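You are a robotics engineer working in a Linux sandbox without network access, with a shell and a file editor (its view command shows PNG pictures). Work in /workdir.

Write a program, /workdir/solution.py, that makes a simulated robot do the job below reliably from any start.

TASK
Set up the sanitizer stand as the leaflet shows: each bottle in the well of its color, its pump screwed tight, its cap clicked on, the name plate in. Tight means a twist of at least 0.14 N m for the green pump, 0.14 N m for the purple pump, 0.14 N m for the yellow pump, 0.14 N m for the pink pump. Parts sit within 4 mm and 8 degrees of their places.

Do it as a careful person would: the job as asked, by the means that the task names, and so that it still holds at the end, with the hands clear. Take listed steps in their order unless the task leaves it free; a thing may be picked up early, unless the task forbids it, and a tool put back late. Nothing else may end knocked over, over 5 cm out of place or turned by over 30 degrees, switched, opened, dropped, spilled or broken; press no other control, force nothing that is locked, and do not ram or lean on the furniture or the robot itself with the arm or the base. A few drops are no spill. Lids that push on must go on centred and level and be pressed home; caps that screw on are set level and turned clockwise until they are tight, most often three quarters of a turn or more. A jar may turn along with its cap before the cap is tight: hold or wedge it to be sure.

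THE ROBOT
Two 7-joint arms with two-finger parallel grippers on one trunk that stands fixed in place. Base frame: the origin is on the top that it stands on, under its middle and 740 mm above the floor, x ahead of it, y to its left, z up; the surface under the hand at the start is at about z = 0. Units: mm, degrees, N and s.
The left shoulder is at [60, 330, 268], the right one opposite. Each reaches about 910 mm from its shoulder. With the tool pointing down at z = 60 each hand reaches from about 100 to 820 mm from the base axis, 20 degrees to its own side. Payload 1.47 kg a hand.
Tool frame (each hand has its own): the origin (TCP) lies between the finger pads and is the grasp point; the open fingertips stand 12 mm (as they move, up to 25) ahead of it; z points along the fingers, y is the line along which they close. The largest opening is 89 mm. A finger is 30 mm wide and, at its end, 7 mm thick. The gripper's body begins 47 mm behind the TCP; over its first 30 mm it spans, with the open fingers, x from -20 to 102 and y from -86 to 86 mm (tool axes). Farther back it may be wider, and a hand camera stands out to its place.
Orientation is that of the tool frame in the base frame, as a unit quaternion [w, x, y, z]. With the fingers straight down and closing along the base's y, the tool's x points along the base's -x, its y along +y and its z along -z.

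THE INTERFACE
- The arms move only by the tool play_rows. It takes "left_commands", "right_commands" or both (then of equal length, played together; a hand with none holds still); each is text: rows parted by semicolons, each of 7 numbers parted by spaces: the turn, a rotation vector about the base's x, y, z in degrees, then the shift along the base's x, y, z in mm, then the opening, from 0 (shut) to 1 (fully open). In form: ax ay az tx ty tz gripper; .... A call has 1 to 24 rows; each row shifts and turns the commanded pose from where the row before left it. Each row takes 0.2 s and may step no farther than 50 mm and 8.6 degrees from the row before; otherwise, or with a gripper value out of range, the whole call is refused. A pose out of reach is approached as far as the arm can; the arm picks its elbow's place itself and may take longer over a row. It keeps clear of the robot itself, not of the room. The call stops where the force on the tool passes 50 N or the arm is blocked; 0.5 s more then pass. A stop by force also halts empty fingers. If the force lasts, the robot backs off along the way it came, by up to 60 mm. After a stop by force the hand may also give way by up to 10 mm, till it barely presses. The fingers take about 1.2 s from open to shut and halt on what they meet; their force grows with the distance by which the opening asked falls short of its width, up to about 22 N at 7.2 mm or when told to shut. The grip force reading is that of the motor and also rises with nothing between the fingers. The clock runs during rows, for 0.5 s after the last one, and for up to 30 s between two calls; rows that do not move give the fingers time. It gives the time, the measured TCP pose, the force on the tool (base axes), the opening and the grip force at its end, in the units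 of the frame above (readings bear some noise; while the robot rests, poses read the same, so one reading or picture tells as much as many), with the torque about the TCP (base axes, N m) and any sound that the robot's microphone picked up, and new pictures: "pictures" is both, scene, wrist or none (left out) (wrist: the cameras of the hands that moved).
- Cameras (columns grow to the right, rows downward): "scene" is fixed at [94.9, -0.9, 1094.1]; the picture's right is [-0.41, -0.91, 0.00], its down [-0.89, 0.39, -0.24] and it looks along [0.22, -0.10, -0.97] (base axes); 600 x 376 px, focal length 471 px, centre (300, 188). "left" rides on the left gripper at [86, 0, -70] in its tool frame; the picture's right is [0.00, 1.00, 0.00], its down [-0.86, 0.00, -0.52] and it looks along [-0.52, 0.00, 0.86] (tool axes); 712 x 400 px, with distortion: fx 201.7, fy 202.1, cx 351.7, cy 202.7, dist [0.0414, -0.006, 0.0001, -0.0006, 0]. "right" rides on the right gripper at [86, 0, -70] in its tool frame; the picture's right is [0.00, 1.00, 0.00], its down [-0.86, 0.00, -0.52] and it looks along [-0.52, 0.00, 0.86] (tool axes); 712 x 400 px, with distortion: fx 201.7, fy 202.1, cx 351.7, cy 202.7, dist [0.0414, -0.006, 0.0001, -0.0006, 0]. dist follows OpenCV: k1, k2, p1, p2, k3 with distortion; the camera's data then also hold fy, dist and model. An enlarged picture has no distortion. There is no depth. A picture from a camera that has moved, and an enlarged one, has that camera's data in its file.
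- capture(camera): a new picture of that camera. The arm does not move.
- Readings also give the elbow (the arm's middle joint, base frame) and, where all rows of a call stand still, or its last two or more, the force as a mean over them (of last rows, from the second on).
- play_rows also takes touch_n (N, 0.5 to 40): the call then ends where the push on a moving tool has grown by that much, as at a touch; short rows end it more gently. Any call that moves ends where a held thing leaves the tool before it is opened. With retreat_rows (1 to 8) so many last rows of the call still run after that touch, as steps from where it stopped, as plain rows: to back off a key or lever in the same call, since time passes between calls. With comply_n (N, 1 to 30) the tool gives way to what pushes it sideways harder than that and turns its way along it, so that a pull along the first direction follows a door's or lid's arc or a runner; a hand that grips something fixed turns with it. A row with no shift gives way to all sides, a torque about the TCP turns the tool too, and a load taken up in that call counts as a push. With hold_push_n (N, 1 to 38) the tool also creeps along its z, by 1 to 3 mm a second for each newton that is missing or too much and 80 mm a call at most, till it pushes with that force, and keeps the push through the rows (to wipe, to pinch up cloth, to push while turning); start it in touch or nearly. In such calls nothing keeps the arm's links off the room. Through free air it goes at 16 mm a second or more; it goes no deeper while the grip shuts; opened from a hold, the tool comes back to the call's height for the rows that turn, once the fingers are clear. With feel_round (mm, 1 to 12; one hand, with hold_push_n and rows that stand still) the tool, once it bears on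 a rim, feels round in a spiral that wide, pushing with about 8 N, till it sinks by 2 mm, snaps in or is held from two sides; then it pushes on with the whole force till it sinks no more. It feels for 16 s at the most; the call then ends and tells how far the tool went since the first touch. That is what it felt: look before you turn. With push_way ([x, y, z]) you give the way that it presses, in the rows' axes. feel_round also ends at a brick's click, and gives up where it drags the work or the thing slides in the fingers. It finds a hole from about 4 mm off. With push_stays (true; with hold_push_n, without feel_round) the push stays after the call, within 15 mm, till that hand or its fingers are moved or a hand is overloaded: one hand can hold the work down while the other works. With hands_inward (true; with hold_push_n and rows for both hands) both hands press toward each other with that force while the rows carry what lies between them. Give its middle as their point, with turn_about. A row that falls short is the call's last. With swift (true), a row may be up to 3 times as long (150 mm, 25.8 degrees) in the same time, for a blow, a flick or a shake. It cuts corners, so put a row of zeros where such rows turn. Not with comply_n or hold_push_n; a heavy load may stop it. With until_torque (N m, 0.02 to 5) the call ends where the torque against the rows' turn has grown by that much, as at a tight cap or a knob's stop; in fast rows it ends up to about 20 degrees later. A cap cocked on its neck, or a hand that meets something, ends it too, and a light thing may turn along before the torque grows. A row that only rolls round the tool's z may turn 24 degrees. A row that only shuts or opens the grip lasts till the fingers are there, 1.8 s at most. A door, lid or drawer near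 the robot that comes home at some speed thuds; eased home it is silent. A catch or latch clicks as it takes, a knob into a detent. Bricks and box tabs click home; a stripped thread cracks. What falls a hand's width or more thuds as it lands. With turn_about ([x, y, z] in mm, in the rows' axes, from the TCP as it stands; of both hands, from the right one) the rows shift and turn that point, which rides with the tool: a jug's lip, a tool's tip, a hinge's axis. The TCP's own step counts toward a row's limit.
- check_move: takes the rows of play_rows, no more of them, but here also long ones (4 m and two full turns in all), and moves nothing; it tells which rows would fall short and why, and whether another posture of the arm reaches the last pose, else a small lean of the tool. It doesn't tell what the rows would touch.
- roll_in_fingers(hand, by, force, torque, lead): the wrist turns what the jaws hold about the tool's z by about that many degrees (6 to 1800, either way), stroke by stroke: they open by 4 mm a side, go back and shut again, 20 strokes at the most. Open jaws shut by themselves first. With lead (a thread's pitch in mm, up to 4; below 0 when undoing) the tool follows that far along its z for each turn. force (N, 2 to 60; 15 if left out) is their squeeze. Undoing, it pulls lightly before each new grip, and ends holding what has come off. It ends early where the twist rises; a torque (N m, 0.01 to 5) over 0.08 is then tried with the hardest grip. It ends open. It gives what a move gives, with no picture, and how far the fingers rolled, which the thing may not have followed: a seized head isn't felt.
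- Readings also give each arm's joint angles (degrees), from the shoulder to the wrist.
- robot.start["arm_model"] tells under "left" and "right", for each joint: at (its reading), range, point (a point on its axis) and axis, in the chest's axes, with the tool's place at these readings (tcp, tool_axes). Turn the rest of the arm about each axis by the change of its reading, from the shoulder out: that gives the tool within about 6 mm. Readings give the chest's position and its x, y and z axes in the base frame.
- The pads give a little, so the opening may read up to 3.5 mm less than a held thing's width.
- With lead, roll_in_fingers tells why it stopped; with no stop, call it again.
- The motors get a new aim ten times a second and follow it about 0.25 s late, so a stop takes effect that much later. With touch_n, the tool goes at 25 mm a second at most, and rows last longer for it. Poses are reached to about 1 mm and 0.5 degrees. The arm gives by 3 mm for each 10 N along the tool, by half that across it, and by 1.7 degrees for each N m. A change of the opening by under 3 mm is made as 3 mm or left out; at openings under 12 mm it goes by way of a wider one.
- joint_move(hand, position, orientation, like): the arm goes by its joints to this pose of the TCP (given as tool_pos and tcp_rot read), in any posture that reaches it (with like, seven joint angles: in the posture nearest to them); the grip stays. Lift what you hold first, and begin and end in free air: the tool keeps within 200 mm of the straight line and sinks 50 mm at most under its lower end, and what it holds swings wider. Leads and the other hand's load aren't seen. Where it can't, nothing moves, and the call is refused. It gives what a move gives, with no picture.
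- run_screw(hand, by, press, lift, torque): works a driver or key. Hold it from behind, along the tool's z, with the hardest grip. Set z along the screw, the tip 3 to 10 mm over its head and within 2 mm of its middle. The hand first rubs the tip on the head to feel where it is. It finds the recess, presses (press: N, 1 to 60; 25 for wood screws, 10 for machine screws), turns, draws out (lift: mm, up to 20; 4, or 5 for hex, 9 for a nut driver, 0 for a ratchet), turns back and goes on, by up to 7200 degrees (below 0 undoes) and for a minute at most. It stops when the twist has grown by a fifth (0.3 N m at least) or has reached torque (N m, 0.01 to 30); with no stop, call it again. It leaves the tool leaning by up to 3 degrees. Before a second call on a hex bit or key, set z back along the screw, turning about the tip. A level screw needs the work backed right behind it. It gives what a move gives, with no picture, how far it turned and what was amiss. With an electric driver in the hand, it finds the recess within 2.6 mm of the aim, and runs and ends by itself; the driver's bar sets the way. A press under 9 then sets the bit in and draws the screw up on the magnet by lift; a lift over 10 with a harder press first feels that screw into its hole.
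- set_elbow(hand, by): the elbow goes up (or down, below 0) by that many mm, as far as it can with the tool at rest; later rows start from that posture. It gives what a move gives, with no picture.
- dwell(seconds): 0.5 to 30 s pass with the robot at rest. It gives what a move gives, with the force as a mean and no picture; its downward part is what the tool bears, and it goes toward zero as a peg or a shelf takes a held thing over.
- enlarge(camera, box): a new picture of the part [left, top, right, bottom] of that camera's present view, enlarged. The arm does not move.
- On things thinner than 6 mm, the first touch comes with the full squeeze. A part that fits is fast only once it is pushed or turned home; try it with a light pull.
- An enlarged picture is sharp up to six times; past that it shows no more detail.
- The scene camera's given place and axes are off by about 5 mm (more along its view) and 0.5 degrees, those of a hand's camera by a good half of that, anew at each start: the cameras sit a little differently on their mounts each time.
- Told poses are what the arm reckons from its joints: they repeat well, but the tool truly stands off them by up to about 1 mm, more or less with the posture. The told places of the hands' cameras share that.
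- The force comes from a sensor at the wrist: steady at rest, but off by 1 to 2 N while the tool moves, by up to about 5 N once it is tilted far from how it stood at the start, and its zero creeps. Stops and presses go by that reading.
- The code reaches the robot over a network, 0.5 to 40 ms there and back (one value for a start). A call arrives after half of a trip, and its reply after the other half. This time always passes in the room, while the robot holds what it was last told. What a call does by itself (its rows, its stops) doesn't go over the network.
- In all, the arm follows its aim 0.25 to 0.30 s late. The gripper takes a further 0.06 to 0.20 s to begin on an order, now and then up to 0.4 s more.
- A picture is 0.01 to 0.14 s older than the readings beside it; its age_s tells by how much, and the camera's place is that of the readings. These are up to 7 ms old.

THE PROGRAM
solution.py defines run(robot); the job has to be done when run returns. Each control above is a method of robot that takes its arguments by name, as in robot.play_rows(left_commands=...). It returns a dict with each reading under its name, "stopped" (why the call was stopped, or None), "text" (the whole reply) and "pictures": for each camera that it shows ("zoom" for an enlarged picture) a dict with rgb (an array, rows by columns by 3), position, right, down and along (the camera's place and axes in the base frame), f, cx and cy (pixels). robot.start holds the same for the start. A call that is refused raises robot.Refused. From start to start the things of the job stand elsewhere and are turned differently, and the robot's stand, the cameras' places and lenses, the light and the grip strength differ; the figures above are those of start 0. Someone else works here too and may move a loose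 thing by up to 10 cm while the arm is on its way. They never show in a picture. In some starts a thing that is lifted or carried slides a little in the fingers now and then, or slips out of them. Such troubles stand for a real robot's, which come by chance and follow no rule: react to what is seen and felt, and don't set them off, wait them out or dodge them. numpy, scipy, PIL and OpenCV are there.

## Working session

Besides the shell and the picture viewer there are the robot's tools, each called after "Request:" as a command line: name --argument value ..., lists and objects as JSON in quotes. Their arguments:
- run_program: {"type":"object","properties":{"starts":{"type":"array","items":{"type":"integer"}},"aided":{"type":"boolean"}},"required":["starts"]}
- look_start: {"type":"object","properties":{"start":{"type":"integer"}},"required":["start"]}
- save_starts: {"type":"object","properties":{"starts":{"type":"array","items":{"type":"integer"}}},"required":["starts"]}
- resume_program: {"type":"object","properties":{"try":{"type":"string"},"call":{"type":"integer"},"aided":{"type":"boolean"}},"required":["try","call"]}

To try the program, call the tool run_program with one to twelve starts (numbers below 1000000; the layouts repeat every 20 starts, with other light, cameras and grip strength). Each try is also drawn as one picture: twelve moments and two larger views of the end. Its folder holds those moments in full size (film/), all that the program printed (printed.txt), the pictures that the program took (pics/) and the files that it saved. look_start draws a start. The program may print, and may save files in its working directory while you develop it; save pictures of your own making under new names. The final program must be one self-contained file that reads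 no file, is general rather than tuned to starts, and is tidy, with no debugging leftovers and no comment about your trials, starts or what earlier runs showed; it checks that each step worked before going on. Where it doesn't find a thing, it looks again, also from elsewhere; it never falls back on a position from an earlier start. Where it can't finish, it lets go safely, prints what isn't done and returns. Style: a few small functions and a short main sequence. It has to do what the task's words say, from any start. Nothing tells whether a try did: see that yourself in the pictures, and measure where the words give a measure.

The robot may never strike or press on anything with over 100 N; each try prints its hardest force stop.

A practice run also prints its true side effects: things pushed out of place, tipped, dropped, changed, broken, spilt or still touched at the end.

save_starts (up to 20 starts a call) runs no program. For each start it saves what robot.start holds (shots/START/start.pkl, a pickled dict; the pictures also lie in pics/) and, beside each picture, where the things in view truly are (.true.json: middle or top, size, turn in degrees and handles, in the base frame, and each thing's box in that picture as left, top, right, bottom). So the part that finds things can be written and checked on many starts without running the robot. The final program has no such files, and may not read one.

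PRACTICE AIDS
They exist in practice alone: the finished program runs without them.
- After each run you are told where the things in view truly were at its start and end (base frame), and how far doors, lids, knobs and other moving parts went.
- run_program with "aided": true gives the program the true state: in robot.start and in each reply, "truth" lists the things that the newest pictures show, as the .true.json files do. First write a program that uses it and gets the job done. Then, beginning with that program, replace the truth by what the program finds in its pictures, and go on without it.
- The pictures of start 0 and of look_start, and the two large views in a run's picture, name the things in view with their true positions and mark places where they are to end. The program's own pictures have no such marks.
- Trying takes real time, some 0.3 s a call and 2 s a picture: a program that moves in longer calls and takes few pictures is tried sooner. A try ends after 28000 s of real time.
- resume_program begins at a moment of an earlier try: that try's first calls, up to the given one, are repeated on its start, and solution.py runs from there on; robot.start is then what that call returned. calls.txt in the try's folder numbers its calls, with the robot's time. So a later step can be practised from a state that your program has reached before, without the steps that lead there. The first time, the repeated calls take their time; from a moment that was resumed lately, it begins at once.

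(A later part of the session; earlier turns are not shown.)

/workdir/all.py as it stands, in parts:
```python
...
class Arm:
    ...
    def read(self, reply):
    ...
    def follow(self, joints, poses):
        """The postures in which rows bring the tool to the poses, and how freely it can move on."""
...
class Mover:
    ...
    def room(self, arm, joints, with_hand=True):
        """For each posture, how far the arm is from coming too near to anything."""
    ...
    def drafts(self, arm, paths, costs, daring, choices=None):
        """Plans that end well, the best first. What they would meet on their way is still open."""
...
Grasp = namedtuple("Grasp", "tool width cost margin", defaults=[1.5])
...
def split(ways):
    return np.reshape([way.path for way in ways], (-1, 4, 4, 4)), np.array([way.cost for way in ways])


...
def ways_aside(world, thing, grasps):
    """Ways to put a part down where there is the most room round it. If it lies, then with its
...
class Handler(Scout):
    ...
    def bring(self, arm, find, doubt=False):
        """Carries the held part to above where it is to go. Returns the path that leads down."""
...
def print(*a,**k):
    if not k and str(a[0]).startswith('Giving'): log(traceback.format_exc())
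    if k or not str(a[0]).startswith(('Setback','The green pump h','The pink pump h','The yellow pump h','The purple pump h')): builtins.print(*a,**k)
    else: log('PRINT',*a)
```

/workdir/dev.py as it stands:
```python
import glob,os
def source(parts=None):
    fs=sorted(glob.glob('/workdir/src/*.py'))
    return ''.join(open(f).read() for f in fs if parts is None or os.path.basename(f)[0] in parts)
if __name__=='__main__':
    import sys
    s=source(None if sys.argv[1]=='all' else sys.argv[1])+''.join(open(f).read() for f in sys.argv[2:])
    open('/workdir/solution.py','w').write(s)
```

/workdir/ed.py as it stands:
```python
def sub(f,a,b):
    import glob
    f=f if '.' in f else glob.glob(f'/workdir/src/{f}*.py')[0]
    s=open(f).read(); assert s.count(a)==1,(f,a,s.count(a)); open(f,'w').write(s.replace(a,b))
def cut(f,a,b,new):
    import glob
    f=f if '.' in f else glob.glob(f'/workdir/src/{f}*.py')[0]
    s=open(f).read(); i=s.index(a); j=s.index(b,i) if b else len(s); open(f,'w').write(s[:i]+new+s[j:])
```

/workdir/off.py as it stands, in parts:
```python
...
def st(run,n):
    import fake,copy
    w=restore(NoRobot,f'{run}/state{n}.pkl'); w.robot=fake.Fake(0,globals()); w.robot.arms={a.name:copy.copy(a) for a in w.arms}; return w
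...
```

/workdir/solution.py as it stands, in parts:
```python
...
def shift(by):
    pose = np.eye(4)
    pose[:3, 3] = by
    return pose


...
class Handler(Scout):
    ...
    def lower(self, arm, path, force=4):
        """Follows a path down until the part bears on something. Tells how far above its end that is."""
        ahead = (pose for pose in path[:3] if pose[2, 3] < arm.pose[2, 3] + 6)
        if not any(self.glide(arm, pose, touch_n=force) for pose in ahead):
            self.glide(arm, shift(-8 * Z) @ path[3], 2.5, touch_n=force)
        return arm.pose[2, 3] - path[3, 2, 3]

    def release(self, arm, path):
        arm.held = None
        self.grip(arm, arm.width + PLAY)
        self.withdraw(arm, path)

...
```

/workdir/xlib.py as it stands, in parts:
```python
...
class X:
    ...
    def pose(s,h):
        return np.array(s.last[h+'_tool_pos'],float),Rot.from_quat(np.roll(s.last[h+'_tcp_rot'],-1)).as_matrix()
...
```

```bash
cd /workdir && awk '$1>=446 && $1<=461' runs/038_start3015/all.txt | cut -c1-170; cat > /tmp/t10.py <<'E'
exec(open('/workdir/off.py').read())
for n in (453,456):
    w=st('038_start3015',n); a=w.arms[1]; W=w.world
    print(a.joints,a.limits,w.arms[0].pose[:3,3],w.arms[0].parked,'ease',a.follow(a.joints[None],a.pose[None])[1],'room',w.room(a,a.joints[None]))
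    for f in (ways_to_goal,ways_aside):
        ways=f(W,a.held,[Grasp(inv(a.hold),a.width,0,-1.5)]); P,C=split(ways[:200])
        print(f.__name__,len(ways),len(P) and (P[:,3,:3,3].min(0),P[:,3,:3,3].max(0)),[len(w.drafts(a,P,C,d)) for d in (0,.3,1,1.4) if len(P)])
E
OMP_NUM_THREADS=1 python3 /tmp/t10.py
```

```text
446 r play [ 337.2 -435.5   56.1] gap 31.6 F [0.2 0.2 0.1] T [-0.04, 0.01, 0.0] 
447 r play [ 335.9 -435.1  105.3] gap 31.6 F [0.1 0.3 0.3] T [-0.03, 0.01, 0.0] 
448 r play [ 372.8 -114.1  286.6] gap 31.6 F [ 1.1  0.8 -0.8] T [0.01, 0.09, 0.18] 
449 r play [321.5  -9.  251.9] gap 31.6 F [ 1.9  0.5 -0.4] T [0.0, 0.01, 0.31] 
451 l play [321.9  63.9 424.4] gap 41.5 F [-0.2  0.6  0.2] T [-0.06, -0.06, 0.01] 
453 l play [219.8 607.7 368.5] gap 41.5 F [-0.3  0.6  0. ] T [-0.07, -0.07, 0.0] 
454 r play [ 361.2 -220.8  367.5] gap 31.6 F [-0.3  0.8  0. ] T [-0.12, -0.04, -0.02] 
455 r play [ 359.9 -220.8  367.2] gap 31.6 F [0.2 0.6 0.2] T [-0.1, 0.02, 0.0] 
456 r play [ 379.6 -329.6  368.5] gap 31.6 F [0.2 0.5 0. ] T [-0.08, 0.03, 0.0] 
457 r play 3 [ 379.5 -329.5  245.7] gap 31.6 F [-0.4  0.6  0.2] T [-0.09, -0.07, -0.01] 
458 r play 3 [ 379.  -330.   122.4] gap 31.6 F [-0.2  0.2  0.5] T [-0.03, -0.02, 0.0] 
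459 r play 3 [ 379.1 -330.   122.4] gap 31.6 F [-0.5  0.2  1.4] T [-0.05, -0.05, 0.01] stopped in row 2 (right hand): the force on the tool changed by as much as was aske
460 r play [ 379.9 -329.8  122.2] gap 41.9 F [-0.3  0.7  0.9] T [-0.12, -0.05, 0.01] 
461 r play [ 379.7 -329.7  245.9] gap 41.9 F [-0.3  0.4 -0.2] T [-0.06, -0.04, 0.0] 
[  0.3 -15.2  18.9 162.3 110.1  83.3  31.8] [[-175. -116. -175.   -3. -175.  -95. -175.]
 [ 175.  118.  175.  181.  175.  178.  175.]] [219.8 607.7 368.5] True ease [11.7] room [32.7]
ways_to_goal 0 0 []
ways_aside 84 (array([264.2, 362.8,  34.8]), array([417.3, 597.4,  39.4])) [0, 0, 0, 0]
[-10.7 -30.3   7.6 121.7   3.9  88.5 -49.4] [[-175. -116. -175.   -3. -175.  -95. -175.]
 [ 175.  118.  175.  181.  175.  178.  175.]] [219.7 607.8 368.5] True ease [34.5] room [55.]
ways_to_goal 0 0 []
ways_aside 84 (array([264.2, 362.8,  34.8]), array([417.3, 597.4,  39.4])) [0, 0, 0, 0]
```

```bash
cd /workdir && python3 - <<'E'
from ed import sub,cut
sub('g',"left = np.flatnonzero((slant < 95) & (lean < 0.8))","left = np.flatnonzero((slant < grasp.slant) & (lean < 0.8))")
sub('g','"tool width cost margin", defaults=[1.5])','"tool width cost margin slant", defaults=[1.5, 95])')
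sub('h',"[Grasp(inv(hold), arm.width, 0, -1.5)])[:200]","[Grasp(inv(hold), arm.width, 0, -1.5, 115)])[:400]")
sub('g',"def ways_aside(world, thing, grasps):","def ways_aside(world, thing, grasps, count=4):")
sub('g',"    for _ in range(4):\n        spot =","    for _ in range(count):\n        spot =")
sub('h',"self.bring(arm, ways_aside)","self.bring(arm, partial(ways_aside, count=12))")
sub('a',"import lru_cache","import lru_cache, partial")
E
sed -i 's/(ways_to_goal,ways_aside)/(ways_to_goal,partial(ways_aside,count=12))/; s/f.__name__,//; s/-1.5)/-1.5,115)/; s/:200/:400/' /tmp/t10.py; time OMP_NUM_THREADS=1 python3 /tmp/t10.py; awk '$1>=599 && $1<=611' runs/038_start3000/all.txt | cut -c1-200
```

```text
[  0.3 -15.2  18.9 162.3 110.1  83.3  31.8] [[-175. -116. -175.   -3. -175.  -95. -175.]
 [ 175.  118.  175.  181.  175.  178.  175.]] [219.8 607.7 368.5] True ease [11.7] room [32.7]
10 (array([302.6,  -1.9, 122.7]), array([341.5,  20.4, 122.7])) [0, 0, 0, 0]
272 (array([ 264.2, -437.4,   34.8]), array([437.4, 597.4,  39.4])) [49, 21, 7, 1]
[-10.7 -30.3   7.6 121.7   3.9  88.5 -49.4] [[-175. -116. -175.   -3. -175.  -95. -175.]
 [ 175.  118.  175.  181.  175.  178.  175.]] [219.7 607.8 368.5] True ease [34.5] room [55.]
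10 (array([302.6,  -1.9, 122.7]), array([341.5,  20.4, 122.7])) [0, 0, 0, 0]
272 (array([ 264.2, -437.4,   34.8]), array([437.4, 597.4,  39.4])) [60, 20, 2, 3]
599 r play [ 306.5 -535.7  367.8] gap 40.8 F [ 0.4 -0.6  0.2] T [0.09, 0.04, 0.02] 
600 l play [220.2 607.7 367.9] gap 13.9 F [0.5 0.  0.2] T [0.0, 0.08, -0.01] 
601 r play [ 305.4 -535.2  367.7] gap 13.7 F [ 0.4 -0.6  0.2] T [0.09, 0.05, 0.02] 
602 l play [220.2 607.7 367.9] gap 13.9 F [ 0.6 -0.1  0.1] T [0.0, 0.1, -0.02] 
603 l play [253.6 565.5 338. ] gap 13.9 F [0.4 0.2 0.1] T [-0.04, 0.05, -0.01] 
604 l set_ -64.5 [253.8 565.4 338.4] gap 13.9 F [0.3 0.  0.1] T [-0.01, 0.06, -0.01] 
605 l play [269.4 244.9 280.8] gap 13.9 F [0.4 0.  0.3] T [-0.02, 0.07, 0.01] 
606 l set_ -114.5 [269.4 245.2 280.7] gap 13.9 F [0.3 0.3 0.3] T [-0.04, 0.03, 0.0] 
607 l play [380.3 330.2 368.2] gap 13.9 F [ 0.3 -0.1  0.1] T [0.0, 0.04, -0.02] 
608 l play [380.3 328.9 367.8] gap 13.9 F [0.5 0.  0.3] T [-0.01, 0.09, -0.01] 
609 l play [436.3 192.9 367.4] gap 13.9 F [ 0.2 -0.2  0.1] T [0.02, 0.05, -0.01] 
610 l play [436.1 193.6 367.9] gap 13.9 F [0.4 0.  0.1] T [0.0, 0.07, -0.02] 
611 l play [436.  193.6 367.8] gap 13.9 F [0.3 0.  0.1] T [-0.02, 0.06, -0.02] 
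real	0m7.532s
user	0m7.111s
sys	0m0.219s
```

```bash
cd /workdir && python3 - <<'E'
from ed import sub,cut
cut('h',"    def let_go(self):",None,'''    def put_below(self, arm):
        path = np.linspace(arm.pose, shift(-arm.pose[2, 3] * Z) @ arm.pose, 4)
        self.lower(arm, path, 3)
        self.release(arm, path)

    def let_go(self):
        """Puts what is held down at a free place or, failing that, right below the hand."""
        for arm, put in itertools.product(self.arms, (self.put_aside, self.put_below)):
            with suppress(Setback):
                if arm.held:
                    put(arm)


''')
E
timeout 560 ./DRY 2 "15 3 10" "0 12 18" 2>&1 | cut -c1-200; python3 dev.py all; python3 -m pyflakes solution.py 2>&1 | head; awk 'length>110' solution.py | wc -l; wc -l solution.py; grep -n "open(\|pickle\|truth" solution.py; rm -rf src_039; cp -r src src_039; cp solution.py solution_039.py
```

```text
15 PgrR10 > PpuL9* > CpiR2 > [there is no room for t] PpiR31* > | sim 463 cpu 144
3 PgrR19* PyeL23* PpiR10* > | sim 394 cpu 113
10 PpiR24* PgrR10* > PpuR19* > PpuR27* | sim 400 cpu 85
0 PgrR10* > PpuR14* > PteL25 | sim 394 cpu 72
12 PpiR18* > PteL-1 > | sim 421 cpu 120
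18 PpuR19* > | sim 390 cpu 79

python3.13: No module named pyflakes
0
1736 solution.py
```

Request:
run_program --starts '[4002,4003,4006,4007,4010,4011,4012,4018,4014,4015]'

```text
start 4002: the program ran to its end; ended at 1088 s after 661 calls; force stops 0; side effects: none; picture: runs/039_start4002/film.png
truly, at the start (base frame, mm): sanitizer stand middle [315.0, 112.0, 21.0], turned -89.0 degrees; aloe bottle middle [444.0, 119.0, 53.0], turned 171.0 degrees; lavender bottle middle [290.0, 503.0, 57.0], turned -149.0 degrees; lemon bottle middle [440.0, 426.0, 57.0], turned 68.0 degrees; rose bottle middle [154.0, 263.0, 53.0], turned 69.0 degrees; name plate middle [226.0, 417.0, 26.0], turned -92.0 degrees; green pump middle [437.0, -103.0, 18.0], turned 106.0 degrees; green dust cap middle [322.0, -424.0, 18.0], turned -118.0 degrees; purple pump middle [449.0, -192.0, 18.0], turned 45.0 degrees; purple dust cap middle [133.0, -134.0, 18.0], turned -91.0 degrees; yellow pump middle [453.0, -304.0, 18.0], turned -140.0 degrees; yellow dust cap middle [126.0, -235.0, 18.0], turned 24.0 degrees; pink pump middle [400.0, 1.0, 26.0], turned -80.0 degrees; pink dust cap middle [486.0, 2.0, 18.0], turned -6.0 degrees; parts tray middle [363.0, -210.0, 44.0], turned -90.0 degrees; parts tray middle [336.0, 413.0, 8.0], turned -92.0 degrees
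truly, at the end (base frame, mm): sanitizer stand middle [315.0, 112.0, 21.0], turned -90.0 degrees; aloe bottle middle [325.0, 208.0, 69.0], turned -91.0 degrees; lavender bottle middle [325.0, 144.0, 69.0], turned 89.0 degrees; lemon bottle middle [325.0, 81.0, 69.0], turned -1.0 degrees; rose bottle middle [326.0, 16.0, 69.0], turned -1.0 degrees; name plate middle [276.0, 112.0, 36.0], turned 90.0 degrees; green pump middle [325.0, 208.0, 94.0], turned -131.0 degrees; green dust cap middle [325.0, 208.0, 145.0], turned 34.0 degrees; purple pump middle [325.0, 144.0, 94.0], turned -172.0 degrees; purple dust cap middle [325.0, 144.0, 145.0], turned 149.0 degrees; yellow pump middle [325.0, 81.0, 94.0], turned 150.0 degrees; yellow dust cap middle [325.0, 81.0, 145.0], turned 115.0 degrees; pink pump middle [326.0, 16.0, 94.0], turned -51.0 degrees; pink dust cap middle [326.0, 16.0, 145.0], turned -4.0 degrees; parts tray middle [363.0, -210.0, 44.0], turned -90.0 degrees; parts tray middle [336.0, 413.0, 8.0], turned -92.0 degrees
The green pump holds a twist of 0.23 N m.
The purple pump holds a twist of 0.24 N m.
The pink pump holds a twist of 0.24 N m.
Setback: the fingers did not get the yellow pump.
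The yellow pump holds a twist of 0.26 N m.
The stand is set up.

start 4003: the program ran to its end; ended at 1065 s after 652 calls; force stops 0; side effects: none; picture: runs/039_start4003/film.png
truly, at the start (base frame, mm): sanitizer stand middle [313.0, 50.0, 21.0], turned -91.0 degrees; aloe bottle middle [453.0, 147.0, 53.0], turned -179.0 degrees; lavender bottle middle [292.0, 264.0, 57.0], turned 39.0 degrees; lemon bottle middle [425.0, 421.0, 57.0], turned -61.0 degrees; rose bottle middle [130.0, 31.0, 53.0], turned 6.0 degrees; name plate middle [229.0, 363.0, 26.0], turned -88.0 degrees; green pump middle [447.0, -250.0, 18.0], turned 172.0 degrees; green dust cap middle [202.0, -47.0, 18.0], turned 64.0 degrees; purple pump middle [284.0, -225.0, 18.0], turned 83.0 degrees; purple dust cap middle [508.0, -432.0, 18.0], turned -47.0 degrees; yellow pump middle [269.0, -343.0, 18.0], turned -55.0 degrees; yellow dust cap middle [493.0, 21.0, 18.0], turned 128.0 degrees; pink pump middle [336.0, -359.0, 18.0], turned 116.0 degrees; pink dust cap middle [444.0, -78.0, 18.0], turned 73.0 degrees; sanitizer leaflet middle [633.0, 45.0, 133.0], turned -90.0 degrees; parts tray middle [363.0, -260.0, 44.0], turned -90.0 degrees
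truly, at the end (base frame, mm): sanitizer stand middle [313.0, 50.0, 21.0], turned -92.0 degrees; aloe bottle middle [326.0, 146.0, 69.0], turned 176.0 degrees; lavender bottle middle [325.0, 82.0, 69.0], turned -3.0 degrees; lemon bottle middle [322.0, 18.0, 69.0], turned -93.0 degrees; rose bottle middle [321.0, -46.0, 69.0], turned -93.0 degrees; name plate middle [272.0, 52.0, 36.0], turned 88.0 degrees; green pump middle [326.0, 146.0, 94.0], turned -145.0 degrees; green dust cap middle [326.0, 146.0, 145.0], turned 106.0 degrees; purple pump middle [325.0, 82.0, 94.0], turned -108.0 degrees; purple dust cap middle [325.0, 82.0, 145.0], turned 12.0 degrees; yellow pump middle [322.0, 18.0, 94.0], turned 123.0 degrees; yellow dust cap middle [322.0, 18.0, 145.0], turned 142.0 degrees; pink pump middle [321.0, -46.0, 94.0], turned -178.0 degrees; pink dust cap middle [321.0, -46.0, 145.0], turned 87.0 degrees; parts tray middle [363.0, -260.0, 44.0], turned -90.0 degrees
Setback: stopped in row 7 (left hand): the held thing left the tool; the commanded pose is now the measured one.
The green pump holds a twist of 0.24 N m.
The purple pump holds a twist of 0.23 N m.
The yellow pump holds a twist of 0.24 N m.
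The pink pump holds a twist of 0.23 N m.
The stand is set up.

start 4006: the program ran to its end; ended at 1065 s after 663 calls; force stops 0; side effects: none; picture: runs/039_start4006/film.png
truly, at the start (base frame, mm): sanitizer stand middle [341.0, 9.0, 21.0], turned -88.0 degrees; aloe bottle middle [349.0, 215.0, 57.0], turned -143.0 degrees; lavender bottle middle [492.0, 229.0, 57.0], turned -97.0 degrees; lemon bottle middle [102.0, 167.0, 53.0], turned -174.0 degrees; rose bottle middle [460.0, 322.0, 57.0], turned 104.0 degrees; name plate middle [253.0, 300.0, 26.0], turned -90.0 degrees; green pump middle [514.0, -129.0, 16.0], turned 19.0 degrees; green dust cap middle [481.0, -333.0, 22.0], turned 73.0 degrees; purple pump middle [484.0, -414.0, 18.0], turned -170.0 degrees; purple dust cap middle [137.0, -191.0, 18.0], turned -103.0 degrees; yellow pump middle [268.0, -349.0, 18.0], turned -75.0 degrees; yellow dust cap middle [214.0, -32.0, 18.0], turned 67.0 degrees; pink pump middle [310.0, -532.0, 15.0], turned -113.0 degrees; pink dust cap middle [248.0, -535.0, 18.0], turned 110.0 degrees; parts tray middle [363.0, -310.0, 44.0], turned -90.0 degrees; sanitizer leaflet middle [633.0, -5.0, 133.0], turned -90.0 degrees
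truly, at the end (base frame, mm): sanitizer stand middle [341.0, 9.0, 21.0], turned -88.0 degrees; aloe bottle middle [349.0, 105.0, 69.0], turned -180.0 degrees; lavender bottle middle [351.0, 41.0, 69.0], turned -90.0 degrees; lemon bottle middle [353.0, -23.0, 69.0], turned -180.0 degrees; rose bottle middle [356.0, -87.0, 69.0], turned 0.0 degrees; name plate middle [303.0, 8.0, 36.0], turned -88.0 degrees; green pump middle [349.0, 105.0, 94.0], turned -35.0 degrees; green dust cap middle [349.0, 105.0, 145.0], turned 139.0 degrees; purple pump middle [351.0, 41.0, 94.0], turned 82.0 degrees; purple dust cap middle [351.0, 41.0, 145.0], turned -41.0 degrees; yellow pump middle [353.0, -23.0, 94.0], turned 91.0 degrees; yellow dust cap middle [353.0, -23.0, 145.0], turned 59.0 degrees; pink pump middle [356.0, -87.0, 94.0], turned -163.0 degrees; pink dust cap middle [356.0, -87.0, 145.0], turned 172.0 degrees; parts tray middle [363.0, -310.0, 44.0], turned -90.0 degrees
The purple pump holds a twist of 0.23 N m.
The yellow pump holds a twist of 0.24 N m.
The pink pump holds a twist of 0.23 N m.
The green pump holds a twist of 0.24 N m.
Setback: the fingers did not get the yellow cap.
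The stand is set up.

start 4007: the program ran to its end; ended at 1137 s after 649 calls; force stops 0; side effects: none; picture: runs/039_start4007/film.png
truly, at the start (base frame, mm): sanitizer stand middle [321.0, -19.0, 21.0], turned -98.0 degrees; aloe bottle middle [456.0, 237.0, 57.0], turned 17.0 degrees; lavender bottle middle [287.0, 345.0, 57.0], turned -161.0 degrees; lemon bottle middle [453.0, 103.0, 53.0], turned 9.0 degrees; name plate middle [231.0, 309.0, 26.0], turned -87.0 degrees; green pump middle [425.0, -211.0, 19.0], turned -147.0 degrees; green dust cap middle [210.0, -251.0, 22.0], turned -143.0 degrees; purple pump middle [188.0, 78.0, 24.0], turned 39.0 degrees; purple dust cap middle [460.0, -355.0, 22.0], turned 139.0 degrees; yellow pump middle [225.0, -437.0, 20.0], turned 138.0 degrees; yellow dust cap middle [419.0, -266.0, 22.0], turned 8.0 degrees; pink pump middle [473.0, 6.0, 24.0], turned 31.0 degrees; pink dust cap middle [290.0, -383.0, 22.0], turned -174.0 degrees; parts tray middle [331.0, -337.0, 44.0], turned -87.0 degrees; sanitizer leaflet middle [633.0, -5.0, 133.0], turned -90.0 degrees; parts tray middle [341.0, 314.0, 8.0], turned -87.0 degrees
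truly, at the end (base frame, mm): sanitizer stand middle [321.0, -19.0, 21.0], turned -98.0 degrees; aloe bottle middle [347.0, 74.0, 69.0], turned -11.0 degrees; lavender bottle middle [336.0, 11.0, 69.0], turned 81.0 degrees; lemon bottle middle [327.0, -53.0, 69.0], turned -11.0 degrees; rose bottle middle [318.0, -116.0, 69.0], turned -101.0 degrees; name plate middle [281.0, -13.0, 36.0], turned -98.0 degrees; green pump middle [347.0, 74.0, 94.0], turned 11.0 degrees; green dust cap middle [347.0, 74.0, 145.0], turned 163.0 degrees; purple pump middle [336.0, 11.0, 94.0], turned 53.0 degrees; purple dust cap middle [336.0, 11.0, 145.0], turned -91.0 degrees; yellow pump middle [327.0, -53.0, 94.0], turned 164.0 degrees; yellow dust cap middle [327.0, -53.0, 145.0], turned 105.0 degrees; pink pump middle [318.0, -116.0, 94.0], turned 20.0 degrees; pink dust cap middle [318.0, -116.0, 145.0], turned 118.0 degrees; parts tray middle [331.0, -337.0, 44.0], turned -87.0 degrees; sanitizer leaflet middle [633.0, -5.0, 133.0], turned -90.0 degrees
The green pump holds a twist of 0.23 N m.
The yellow pump holds a twist of 0.25 N m.
The pink pump holds a twist of 0.25 N m.
Setback: the part does not stay in the fingers.
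Setback: something has been moved.
Setback: something has been moved.
The purple pump holds a twist of 0.23 N m.
The stand is set up.

start 4010: the program ran to its end; ended at 974 s after 573 calls; force stops 0; side effects: none; picture: runs/039_start4010/film.png
truly, at the start (base frame, mm): sanitizer stand middle [338.0, 95.0, 21.0], turned -90.0 degrees; aloe bottle middle [458.0, 409.0, 57.0], turned 91.0 degrees; lavender bottle middle [391.0, 312.0, 57.0], turned 17.0 degrees; lemon bottle middle [307.0, 309.0, 57.0], turned 0.0 degrees; rose bottle middle [160.0, 232.0, 53.0], turned 5.0 degrees; name plate middle [232.0, 413.0, 26.0], turned -91.0 degrees; green pump middle [248.0, -45.0, 15.0], turned 82.0 degrees; green dust cap middle [473.0, -9.0, 18.0], turned -75.0 degrees; purple pump middle [449.0, 19.0, 24.0], turned 167.0 degrees; purple dust cap middle [458.0, -311.0, 22.0], turned 51.0 degrees; yellow pump middle [345.0, -250.0, 18.0], turned -137.0 degrees; yellow dust cap middle [224.0, 59.0, 18.0], turned 109.0 degrees; pink pump middle [449.0, -103.0, 18.0], turned -12.0 degrees; parts tray middle [363.0, -210.0, 44.0], turned -90.0 degrees; sanitizer leaflet middle [633.0, 95.0, 133.0], turned -90.0 degrees; parts tray middle [341.0, 410.0, 8.0], turned -91.0 degrees
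truly, at the end (base frame, mm): sanitizer stand middle [338.0, 95.0, 21.0], turned -90.0 degrees; aloe bottle middle [349.0, 191.0, 69.0], turned 88.0 degrees; lavender bottle middle [349.0, 127.0, 69.0], turned -92.0 degrees; lemon bottle middle [349.0, 63.0, 69.0], turned -90.0 degrees; rose bottle middle [349.0, -1.0, 69.0], turned -3.0 degrees; name plate middle [297.0, 95.0, 36.0], turned 90.0 degrees; green pump middle [349.0, 191.0, 94.0], turned -15.0 degrees; green dust cap middle [349.0, 191.0, 145.0], turned -60.0 degrees; purple pump middle [349.0, 127.0, 94.0], turned -148.0 degrees; purple dust cap middle [349.0, 127.0, 145.0], turned 6.0 degrees; yellow pump middle [349.0, 63.0, 94.0], turned -157.0 degrees; yellow dust cap middle [349.0, 63.0, 145.0], turned 126.0 degrees; pink pump middle [349.0, -1.0, 94.0], turned -104.0 degrees; pink dust cap middle [349.0, -1.0, 145.0], turned 12.0 degrees; parts tray middle [363.0, -210.0, 44.0], turned -90.0 degrees; parts tray middle [341.0, 410.0, 8.0], turned -91.0 degrees
The yellow pump holds a twist of 0.23 N m.
The pink pump holds a twist of 0.24 N m.
The green pump holds a twist of 0.24 N m.
The purple pump holds a twist of 0.23 N m.
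The stand is set up.

start 4011: the program ran to its end; ended at 941 s after 562 calls; force stops 0; side effects: none; picture: runs/039_start4011/film.png
truly, at the start (base frame, mm): sanitizer stand middle [288.0, -55.0, 21.0], turned -90.0 degrees; aloe bottle middle [427.0, -88.0, 53.0], turned 120.0 degrees; lemon bottle middle [110.0, 238.0, 53.0], turned 8.0 degrees; rose bottle middle [409.0, 38.0, 53.0], turned -146.0 degrees; name plate middle [184.0, 250.0, 26.0], turned -86.0 degrees; green pump middle [383.0, -114.0, 24.0], turned 12.0 degrees; green dust cap middle [215.0, -362.0, 22.0], turned 80.0 degrees; purple pump middle [238.0, -444.0, 18.0], turned 8.0 degrees; purple dust cap middle [478.0, -557.0, 18.0], turned 93.0 degrees; yellow pump middle [228.0, -301.0, 20.0], turned -100.0 degrees; yellow dust cap middle [187.0, 32.0, 18.0], turned -155.0 degrees; pink pump middle [422.0, -440.0, 18.0], turned -169.0 degrees; pink dust cap middle [454.0, -161.0, 18.0], turned 92.0 degrees; sanitizer leaflet middle [583.0, -55.0, 133.0], turned -90.0 degrees; parts tray middle [313.0, -360.0, 44.0], turned -90.0 degrees; parts tray middle [294.0, 257.0, 8.0], turned -86.0 degrees
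truly, at the end (base frame, mm): sanitizer stand middle [288.0, -55.0, 21.0], turned -90.0 degrees; aloe bottle middle [299.0, 41.0, 69.0], turned 177.0 degrees; lavender bottle middle [299.0, -23.0, 69.0], turned -92.0 degrees; lemon bottle middle [299.0, -87.0, 69.0], turned 0.0 degrees; rose bottle middle [299.0, -151.0, 69.0], turned -92.0 degrees; name plate middle [250.0, -55.0, 36.0], turned -90.0 degrees; green pump middle [299.0, 41.0, 94.0], turned 133.0 degrees; green dust cap middle [299.0, 41.0, 145.0], turned 50.0 degrees; purple pump middle [299.0, -23.0, 94.0], turned -132.0 degrees; purple dust cap middle [299.0, -23.0, 145.0], turned 63.0 degrees; yellow pump middle [300.0, -87.0, 94.0], turned 146.0 degrees; yellow dust cap middle [300.0, -87.0, 145.0], turned 177.0 degrees; pink pump middle [299.0, -151.0, 94.0], turned 167.0 degrees; pink dust cap middle [299.0, -151.0, 145.0], turned 78.0 degrees; parts tray middle [313.0, -360.0, 44.0], turned -90.0 degrees
The green pump holds a twist of 0.24 N m.
The purple pump holds a twist of 0.24 N m.
The yellow pump holds a twist of 0.24 N m.
The pink pump holds a twist of 0.25 N m.
The stand is set up.

start 4012: the program ran to its end; ended at 983 s after 573 calls; force stops 0; side effects: none; picture: runs/039_start4012/film.png
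truly, at the start (base frame, mm): sanitizer stand middle [310.0, 107.0, 21.0], turned -93.0 degrees; lavender bottle middle [197.0, 220.0, 53.0], turned 163.0 degrees; lemon bottle middle [414.0, 478.0, 57.0], turned 131.0 degrees; rose bottle middle [257.0, 531.0, 57.0], turned 3.0 degrees; name plate middle [178.0, 429.0, 26.0], turned -94.0 degrees; green pump middle [211.0, -206.0, 18.0], turned -172.0 degrees; purple pump middle [458.0, 9.0, 16.0], turned 166.0 degrees; purple dust cap middle [408.0, -229.0, 22.0], turned -161.0 degrees; yellow pump middle [444.0, -329.0, 18.0], turned -162.0 degrees; yellow dust cap middle [406.0, 37.0, 18.0], turned -171.0 degrees; pink pump middle [321.0, -134.0, 18.0], turned 44.0 degrees; sanitizer leaflet middle [583.0, 95.0, 133.0], turned -90.0 degrees; parts tray middle [313.0, -210.0, 44.0], turned -90.0 degrees; parts tray middle [288.0, 422.0, 8.0], turned -94.0 degrees
truly, at the end (base frame, mm): sanitizer stand middle [310.0, 107.0, 21.0], turned -93.0 degrees; aloe bottle middle [327.0, 202.0, 69.0], turned 176.0 degrees; lavender bottle middle [322.0, 139.0, 69.0], turned 175.0 degrees; lemon bottle middle [319.0, 74.0, 69.0], turned -3.0 degrees; rose bottle middle [315.0, 10.0, 69.0], turned -6.0 degrees; name plate middle [271.0, 109.0, 36.0], turned 87.0 degrees; green pump middle [327.0, 202.0, 94.0], turned -132.0 degrees; green dust cap middle [327.0, 202.0, 145.0], turned -6.0 degrees; purple pump middle [322.0, 139.0, 94.0], turned 139.0 degrees; purple dust cap middle [322.0, 139.0, 145.0], turned 1.0 degrees; yellow pump middle [319.0, 74.0, 94.0], turned -147.0 degrees; yellow dust cap middle [319.0, 74.0, 145.0], turned 173.0 degrees; pink pump middle [315.0, 10.0, 94.0], turned 107.0 degrees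; pink dust cap middle [315.0, 10.0, 145.0], turned -42.0 degrees; parts tray middle [288.0, 422.0, 8.0], turned -94.0 degrees; parts tray middle [313.0, -210.0, 44.0], turned -90.0 degrees
The green pump holds a twist of 0.24 N m.
The purple pump holds a twist of 0.23 N m.
The yellow pump holds a twist of 0.23 N m.
The pink pump holds a twist of 0.23 N m.
The stand is set up.

start 4018: the program ran to its end; ended at 980 s after 597 calls; force stops 0; side effects: none; picture: runs/039_start4018/film.png
truly, at the start (base frame, mm): sanitizer stand middle [329.0, -8.0, 21.0], turned -92.0 degrees; aloe bottle middle [447.0, 363.0, 57.0], turned -56.0 degrees; lavender bottle middle [186.0, 98.0, 53.0], turned 102.0 degrees; lemon bottle middle [344.0, 371.0, 57.0], turned -25.0 degrees; rose bottle middle [182.0, 6.0, 53.0], turned 84.0 degrees; name plate middle [228.0, 328.0, 26.0], turned -99.0 degrees; green pump middle [501.0, -318.0, 18.0], turned -97.0 degrees; green dust cap middle [437.0, 33.0, 18.0], turned -137.0 degrees; purple pump middle [393.0, -160.0, 15.0], turned 83.0 degrees; purple dust cap middle [236.0, -298.0, 22.0], turned -84.0 degrees; yellow pump middle [289.0, -242.0, 18.0], turned 8.0 degrees; yellow dust cap middle [170.0, -122.0, 18.0], turned -29.0 degrees; pink pump middle [234.0, -240.0, 20.0], turned -18.0 degrees; pink dust cap middle [321.0, -322.0, 22.0], turned 56.0 degrees; parts tray middle [363.0, -310.0, 44.0], turned -90.0 degrees; sanitizer leaflet middle [633.0, -5.0, 133.0], turned -90.0 degrees
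truly, at the end (base frame, mm): sanitizer stand middle [329.0, -8.0, 21.0], turned -92.0 degrees; aloe bottle middle [344.0, 88.0, 69.0], turned -95.0 degrees; lavender bottle middle [341.0, 24.0, 69.0], turned 86.0 degrees; lemon bottle middle [338.0, -41.0, 69.0], turned -94.0 degrees; rose bottle middle [336.0, -105.0, 69.0], turned 85.0 degrees; name plate middle [288.0, -6.0, 36.0], turned 88.0 degrees; green pump middle [344.0, 88.0, 94.0], turned 92.0 degrees; green dust cap middle [344.0, 87.0, 145.0], turned -139.0 degrees; purple pump middle [341.0, 24.0, 94.0], turned 8.0 degrees; purple dust cap middle [341.0, 24.0, 145.0], turned -147.0 degrees; yellow pump middle [338.0, -41.0, 94.0], turned -90.0 degrees; yellow dust cap middle [338.0, -41.0, 145.0], turned -1.0 degrees; pink pump middle [336.0, -105.0, 94.0], turned 29.0 degrees; pink dust cap middle [336.0, -105.0, 145.0], turned -142.0 degrees; parts tray middle [363.0, -310.0, 44.0], turned -90.0 degrees
The green pump holds a twist of 0.24 N m.
The yellow pump holds a twist of 0.25 N m.
The pink pump holds a twist of 0.25 N m.
The purple pump holds a twist of 0.23 N m.
The stand is set up.

start 4014: the program ran to its end; ended at 883 s after 531 calls; force stops 0; side effects: none; picture: runs/039_start4014/film.png
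truly, at the start (base frame, mm): sanitizer stand middle [334.0, 54.0, 21.0], turned -91.0 degrees; aloe bottle middle [331.0, 284.0, 57.0], turned -43.0 degrees; lavender bottle middle [335.0, 451.0, 57.0], turned -14.0 degrees; lemon bottle middle [488.0, 349.0, 57.0], turned -100.0 degrees; rose bottle middle [192.0, 156.0, 53.0], turned -173.0 degrees; name plate middle [248.0, 351.0, 26.0], turned -89.0 degrees; green pump middle [301.0, -294.0, 20.0], turned 0.0 degrees; green dust cap middle [483.0, 8.0, 18.0], turned -28.0 degrees; purple pump middle [246.0, -192.0, 19.0], turned -141.0 degrees; purple dust cap middle [480.0, -256.0, 22.0], turned -17.0 degrees; yellow pump middle [425.0, -181.0, 18.0], turned 131.0 degrees; yellow dust cap middle [479.0, 79.0, 18.0], turned 146.0 degrees; pink pump middle [327.0, -285.0, 18.0], turned 18.0 degrees; pink dust cap middle [202.0, 29.0, 18.0], turned 61.0 degrees; parts tray middle [363.0, -260.0, 44.0], turned -90.0 degrees; sanitizer leaflet middle [633.0, 45.0, 133.0], turned -90.0 degrees
truly, at the end (base frame, mm): sanitizer stand middle [334.0, 54.0, 21.0], turned -91.0 degrees; aloe bottle middle [346.0, 150.0, 69.0], turned -93.0 degrees; lavender bottle middle [345.0, 85.0, 69.0], turned -93.0 degrees; lemon bottle middle [344.0, 22.0, 69.0], turned -93.0 degrees; rose bottle middle [343.0, -42.0, 69.0], turned 177.0 degrees; name plate middle [295.0, 55.0, 36.0], turned 89.0 degrees; green pump middle [346.0, 150.0, 94.0], turned 77.0 degrees; green dust cap middle [346.0, 150.0, 145.0], turned -14.0 degrees; purple pump middle [345.0, 85.0, 94.0], turned 29.0 degrees; purple dust cap middle [345.0, 85.0, 145.0], turned 27.0 degrees; yellow pump middle [344.0, 22.0, 94.0], turned 65.0 degrees;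 yellow dust cap middle [344.0, 22.0, 145.0], turned 130.0 degrees; pink pump middle [343.0, -42.0, 94.0], turned 92.0 degrees; pink dust cap middle [343.0, -42.0, 145.0], turned 60.0 degrees; parts tray middle [363.0, -260.0, 44.0], turned -90.0 degrees
The green pump holds a twist of 0.24 N m.
The purple pump holds a twist of 0.24 N m.
The yellow pump holds a twist of 0.24 N m.
The pink pump holds a twist of 0.24 N m.
The stand is set up.

start 4015: the program ran to its end; ended at 1276 s after 729 calls; force stops 0; side effects: none; picture: runs/039_start4015/film.png
truly, at the start (base frame, mm): sanitizer stand middle [314.0, 107.0, 21.0], turned -91.0 degrees; aloe bottle middle [148.0, 434.0, 53.0], turned 155.0 degrees; lavender bottle middle [494.0, 418.0, 57.0], turned 9.0 degrees; lemon bottle middle [467.0, 344.0, 57.0], turned -99.0 degrees; rose bottle middle [328.0, 394.0, 57.0], turned 127.0 degrees; name plate middle [253.0, 400.0, 26.0], turned -90.0 degrees; green pump middle [230.0, -285.0, 38.0], turned -95.0 degrees; green dust cap middle [438.0, -437.0, 18.0], turned 148.0 degrees; purple pump middle [229.0, 10.0, 15.0], turned 155.0 degrees; purple dust cap middle [480.0, -132.0, 22.0], turned 5.0 degrees; yellow pump middle [500.0, -43.0, 15.0], turned 12.0 degrees; yellow dust cap middle [258.0, -96.0, 22.0], turned -30.0 degrees; pink pump middle [349.0, -244.0, 18.0], turned 139.0 degrees; pink dust cap middle [250.0, -295.0, 22.0], turned -24.0 degrees; parts tray middle [363.0, -210.0, 44.0], turned -90.0 degrees; sanitizer leaflet middle [633.0, 95.0, 133.0], turned -90.0 degrees
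truly, at the end (base frame, mm): sanitizer stand middle [314.0, 107.0, 21.0], turned -91.0 degrees; aloe bottle middle [328.0, 202.0, 69.0], turned 87.0 degrees; lavender bottle middle [325.0, 138.0, 69.0], turned -3.0 degrees; lemon bottle middle [324.0, 74.0, 69.0], turned -91.0 degrees; rose bottle middle [323.0, 11.0, 69.0], turned 86.0 degrees; name plate middle [275.0, 107.0, 36.0], turned 89.0 degrees; green pump middle [328.0, 202.0, 94.0], turned -61.0 degrees; green dust cap middle [328.0, 202.0, 145.0], turned -39.0 degrees; purple pump middle [325.0, 138.0, 94.0], turned -8.0 degrees; purple dust cap middle [325.0, 138.0, 145.0], turned 49.0 degrees; yellow pump middle [324.0, 74.0, 94.0], turned 32.0 degrees; yellow dust cap middle [324.0, 74.0, 145.0], turned -44.0 degrees; pink pump middle [323.0, 11.0, 94.0], turned -40.0 degrees; pink dust cap middle [323.0, 11.0, 145.0], turned 34.0 degrees; parts tray middle [363.0, -210.0, 44.0], turned -90.0 degrees; parts tray middle [363.0, 400.0, 8.0], turned -90.0 degrees
The yellow pump holds a twist of 0.23 N m.
The green pump holds a twist of 0.24 N m.
Setback: the fingers did not get the purple pump.
Setback: something has been moved.
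The purple pump holds a twist of 0.24 N m.
The pink pump holds a twist of 0.25 N m.
Setback: stopped in row 20 (right hand): the held thing left the tool; the commanded pose is now the measured one.
The stand is set up.
```

```bash
cd /workdir && cmp solution.py runs/039_start4002/solution.py && echo "same file as run 039"; grep -n "^import\|^from\|^ *#" solution.py | grep -v -- "-----" | cut -c1-130; grep -n "print(" solution.py | cut -c1-130
python3 - <<'E'
import numpy as np, cv2, glob
# end truth of run 039: stand x,y,turn; four bottles x,y,turn; plate x,y,turn
R={4002:[(315,112,-90),(325,208,-91),(325,144,89),(325,81,-1),(326,16,-1),(276,112,90)],
4003:[(313,50,-92),(326,146,176),(325,82,-3),(322,18,-93),(321,-46,-93),(272,52,88)],
4006:[(341,9,-88),(349,105,-180),(351,41,-90),(353,-23,-180),(356,-87,0),(303,8,-88)],
4007:[(321,-19,-98),(347,74,-11),(336,11,81),(327,-53,-11),(318,-116,-101),(281,-13,-98)],
4010:[(338,95,-90),(349,191,88),(349,127,-92),(349,63,-90),(349,-1,-3),(297,95,90)],
4011:[(288,-55,-90),(299,41,177),(299,-23,-92),(299,-87,0),(299,-151,-92),(250,-55,-90)],
4012:[(310,107,-93),(327,202,176),(322,139,175),(319,74,-3),(315,10,-6),(271,109,87)],
4018:[(329,-8,-92),(344,88,-95),(341,24,86),(338,-41,-94),(336,-105,85),(288,-6,88)],
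4014:[(334,54,-91),(346,150,-93),(345,85,-93),(344,22,-93),(343,-42,177),(295,55,89)],
4015:[(314,107,-91),(328,202,87),(325,138,-3),(324,74,-91),(323,11,86),(275,107,89)]}
G=np.array([(-96,11),(-32,11),(32,11),(96,11),(0,-39)])
for n,r in R.items():
    r=np.array(r,float); a=np.radians(r[0,2]); M=np.array([[np.cos(a),-np.sin(a)],[np.sin(a),np.cos(a)]])
    print(n,'off mm',np.linalg.norm(r[1:,:2]-r[0,:2]-G@M.T,axis=1).round(1),'turn',np.abs((r[1:,2]-r[0,2]+45)%90-45).max())
fs=sorted(glob.glob('runs/039_start4002/film/*')); print([f.split('/')[-1] for f in fs])
ims=[]
for n in R:
    im=cv2.imread(f'runs/039_start{n}/film.png')[400:600,960:1280]; im=cv2.resize(im,(400,250)); cv2.putText(im,str(n),(330,16),0,.55,(0,0,255),2); ims.append(im)
ims+=[ims[0]*0]*2
cv2.imwrite('v/m.png',np.vstack([np.hstack(ims[i:i+4]) for i in (0,4,8)]))
E
```

```text
same file as run 039
7:import itertools
8:from collections import Counter, namedtuple
9:from contextlib import suppress
10:from functools import lru_cache, partial
12:import cv2
13:import numpy as np
14:from numpy.linalg import inv, norm
15:from scipy import ndimage
16:from scipy.spatial.transform import Rotation
225:# The space round each arm's foot that the robot keeps its hands out of.
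259:# The links of the right arm, stretched upward: (joint, from, to, radius), from the shoulder.
406:# Middle and half width of the hue, and the saturation, once a picture is balanced to grey.
411:# How far a thing may be expected to have turned about, and shifted along, each axis.
887:# Where an idle hand waits, the best place first: its distance from the shoulder, and how far it swings out.
1261:# How a part may be put down, the best way first.
1266:# Ways to take a part from its place: up, sideways and up again.
1523:# How far above its seat a part may come to bear once it is in, and when it has met a rim.
1214:        print(f"The {last} is nowhere to be seen.")
1637:        print(f"The {pump} holds a twist of {twist:.2f} N m.")
1711:                print(f"Setback: {setback}.")
1721:        print("Not done: " + ", ".join(undone) if undone else "The stand is set up.")
1735:        print(f"Giving up: {trouble!r}.")
4002 off mm [1.  1.  1.4 0.  0. ] turn 1.0
4003 off mm [1.4 0.4 0.9 0.5 2.1] turn 2.0
4006 off mm [0.5 0.4 0.4 0.8 1. ] turn 2.0
4007 off mm [1.8 0.4 0.9 0.7 1.5] turn 3.0
4010 off mm [0. 0. 0. 0. 2.] turn 3.0
4011 off mm [0. 0. 0. 0. 1.] turn 3.0
4012 off mm [1.  0.9 0.6 1.1 0.1] turn 3.0
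4018 off mm [0.8 0.4 1.1 0.9 2.1] turn 3.0
4014 off mm [0.7 1.  0.5 0.4 0.3] turn 2.0
4015 off mm [1.5 1.  0.9 0.4 0.7] turn 3.0
['00_0s.png', '01_65s.png', '02_93s.png', '03_133s.png', '04_196s.png', '05_279s.png', '06_350s.png', '07_483s.png', '08_669s.png', '09_876s.png', '10_973s.png', '11_1088s.png']
```

View /workdir/v/m.png

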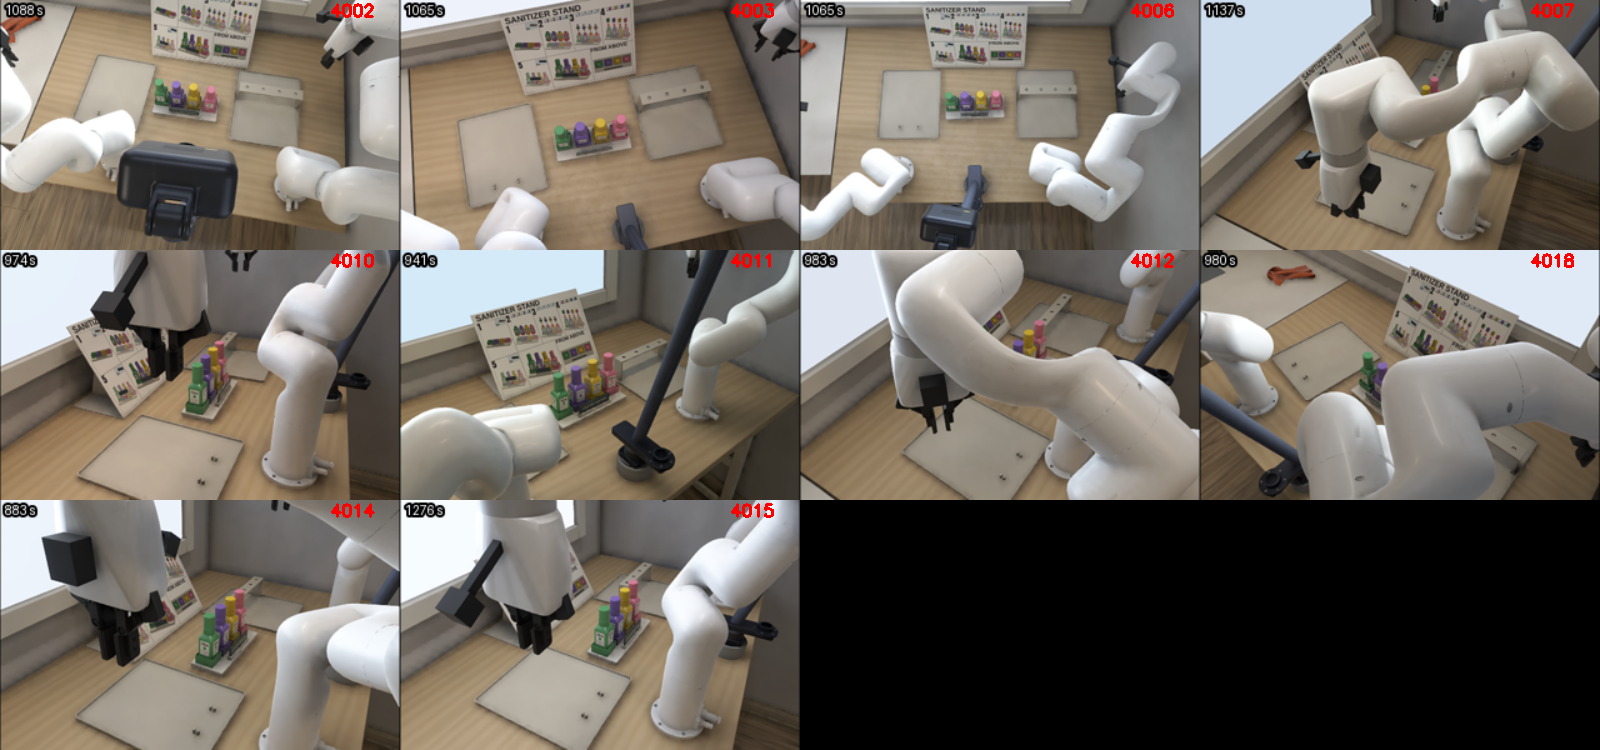

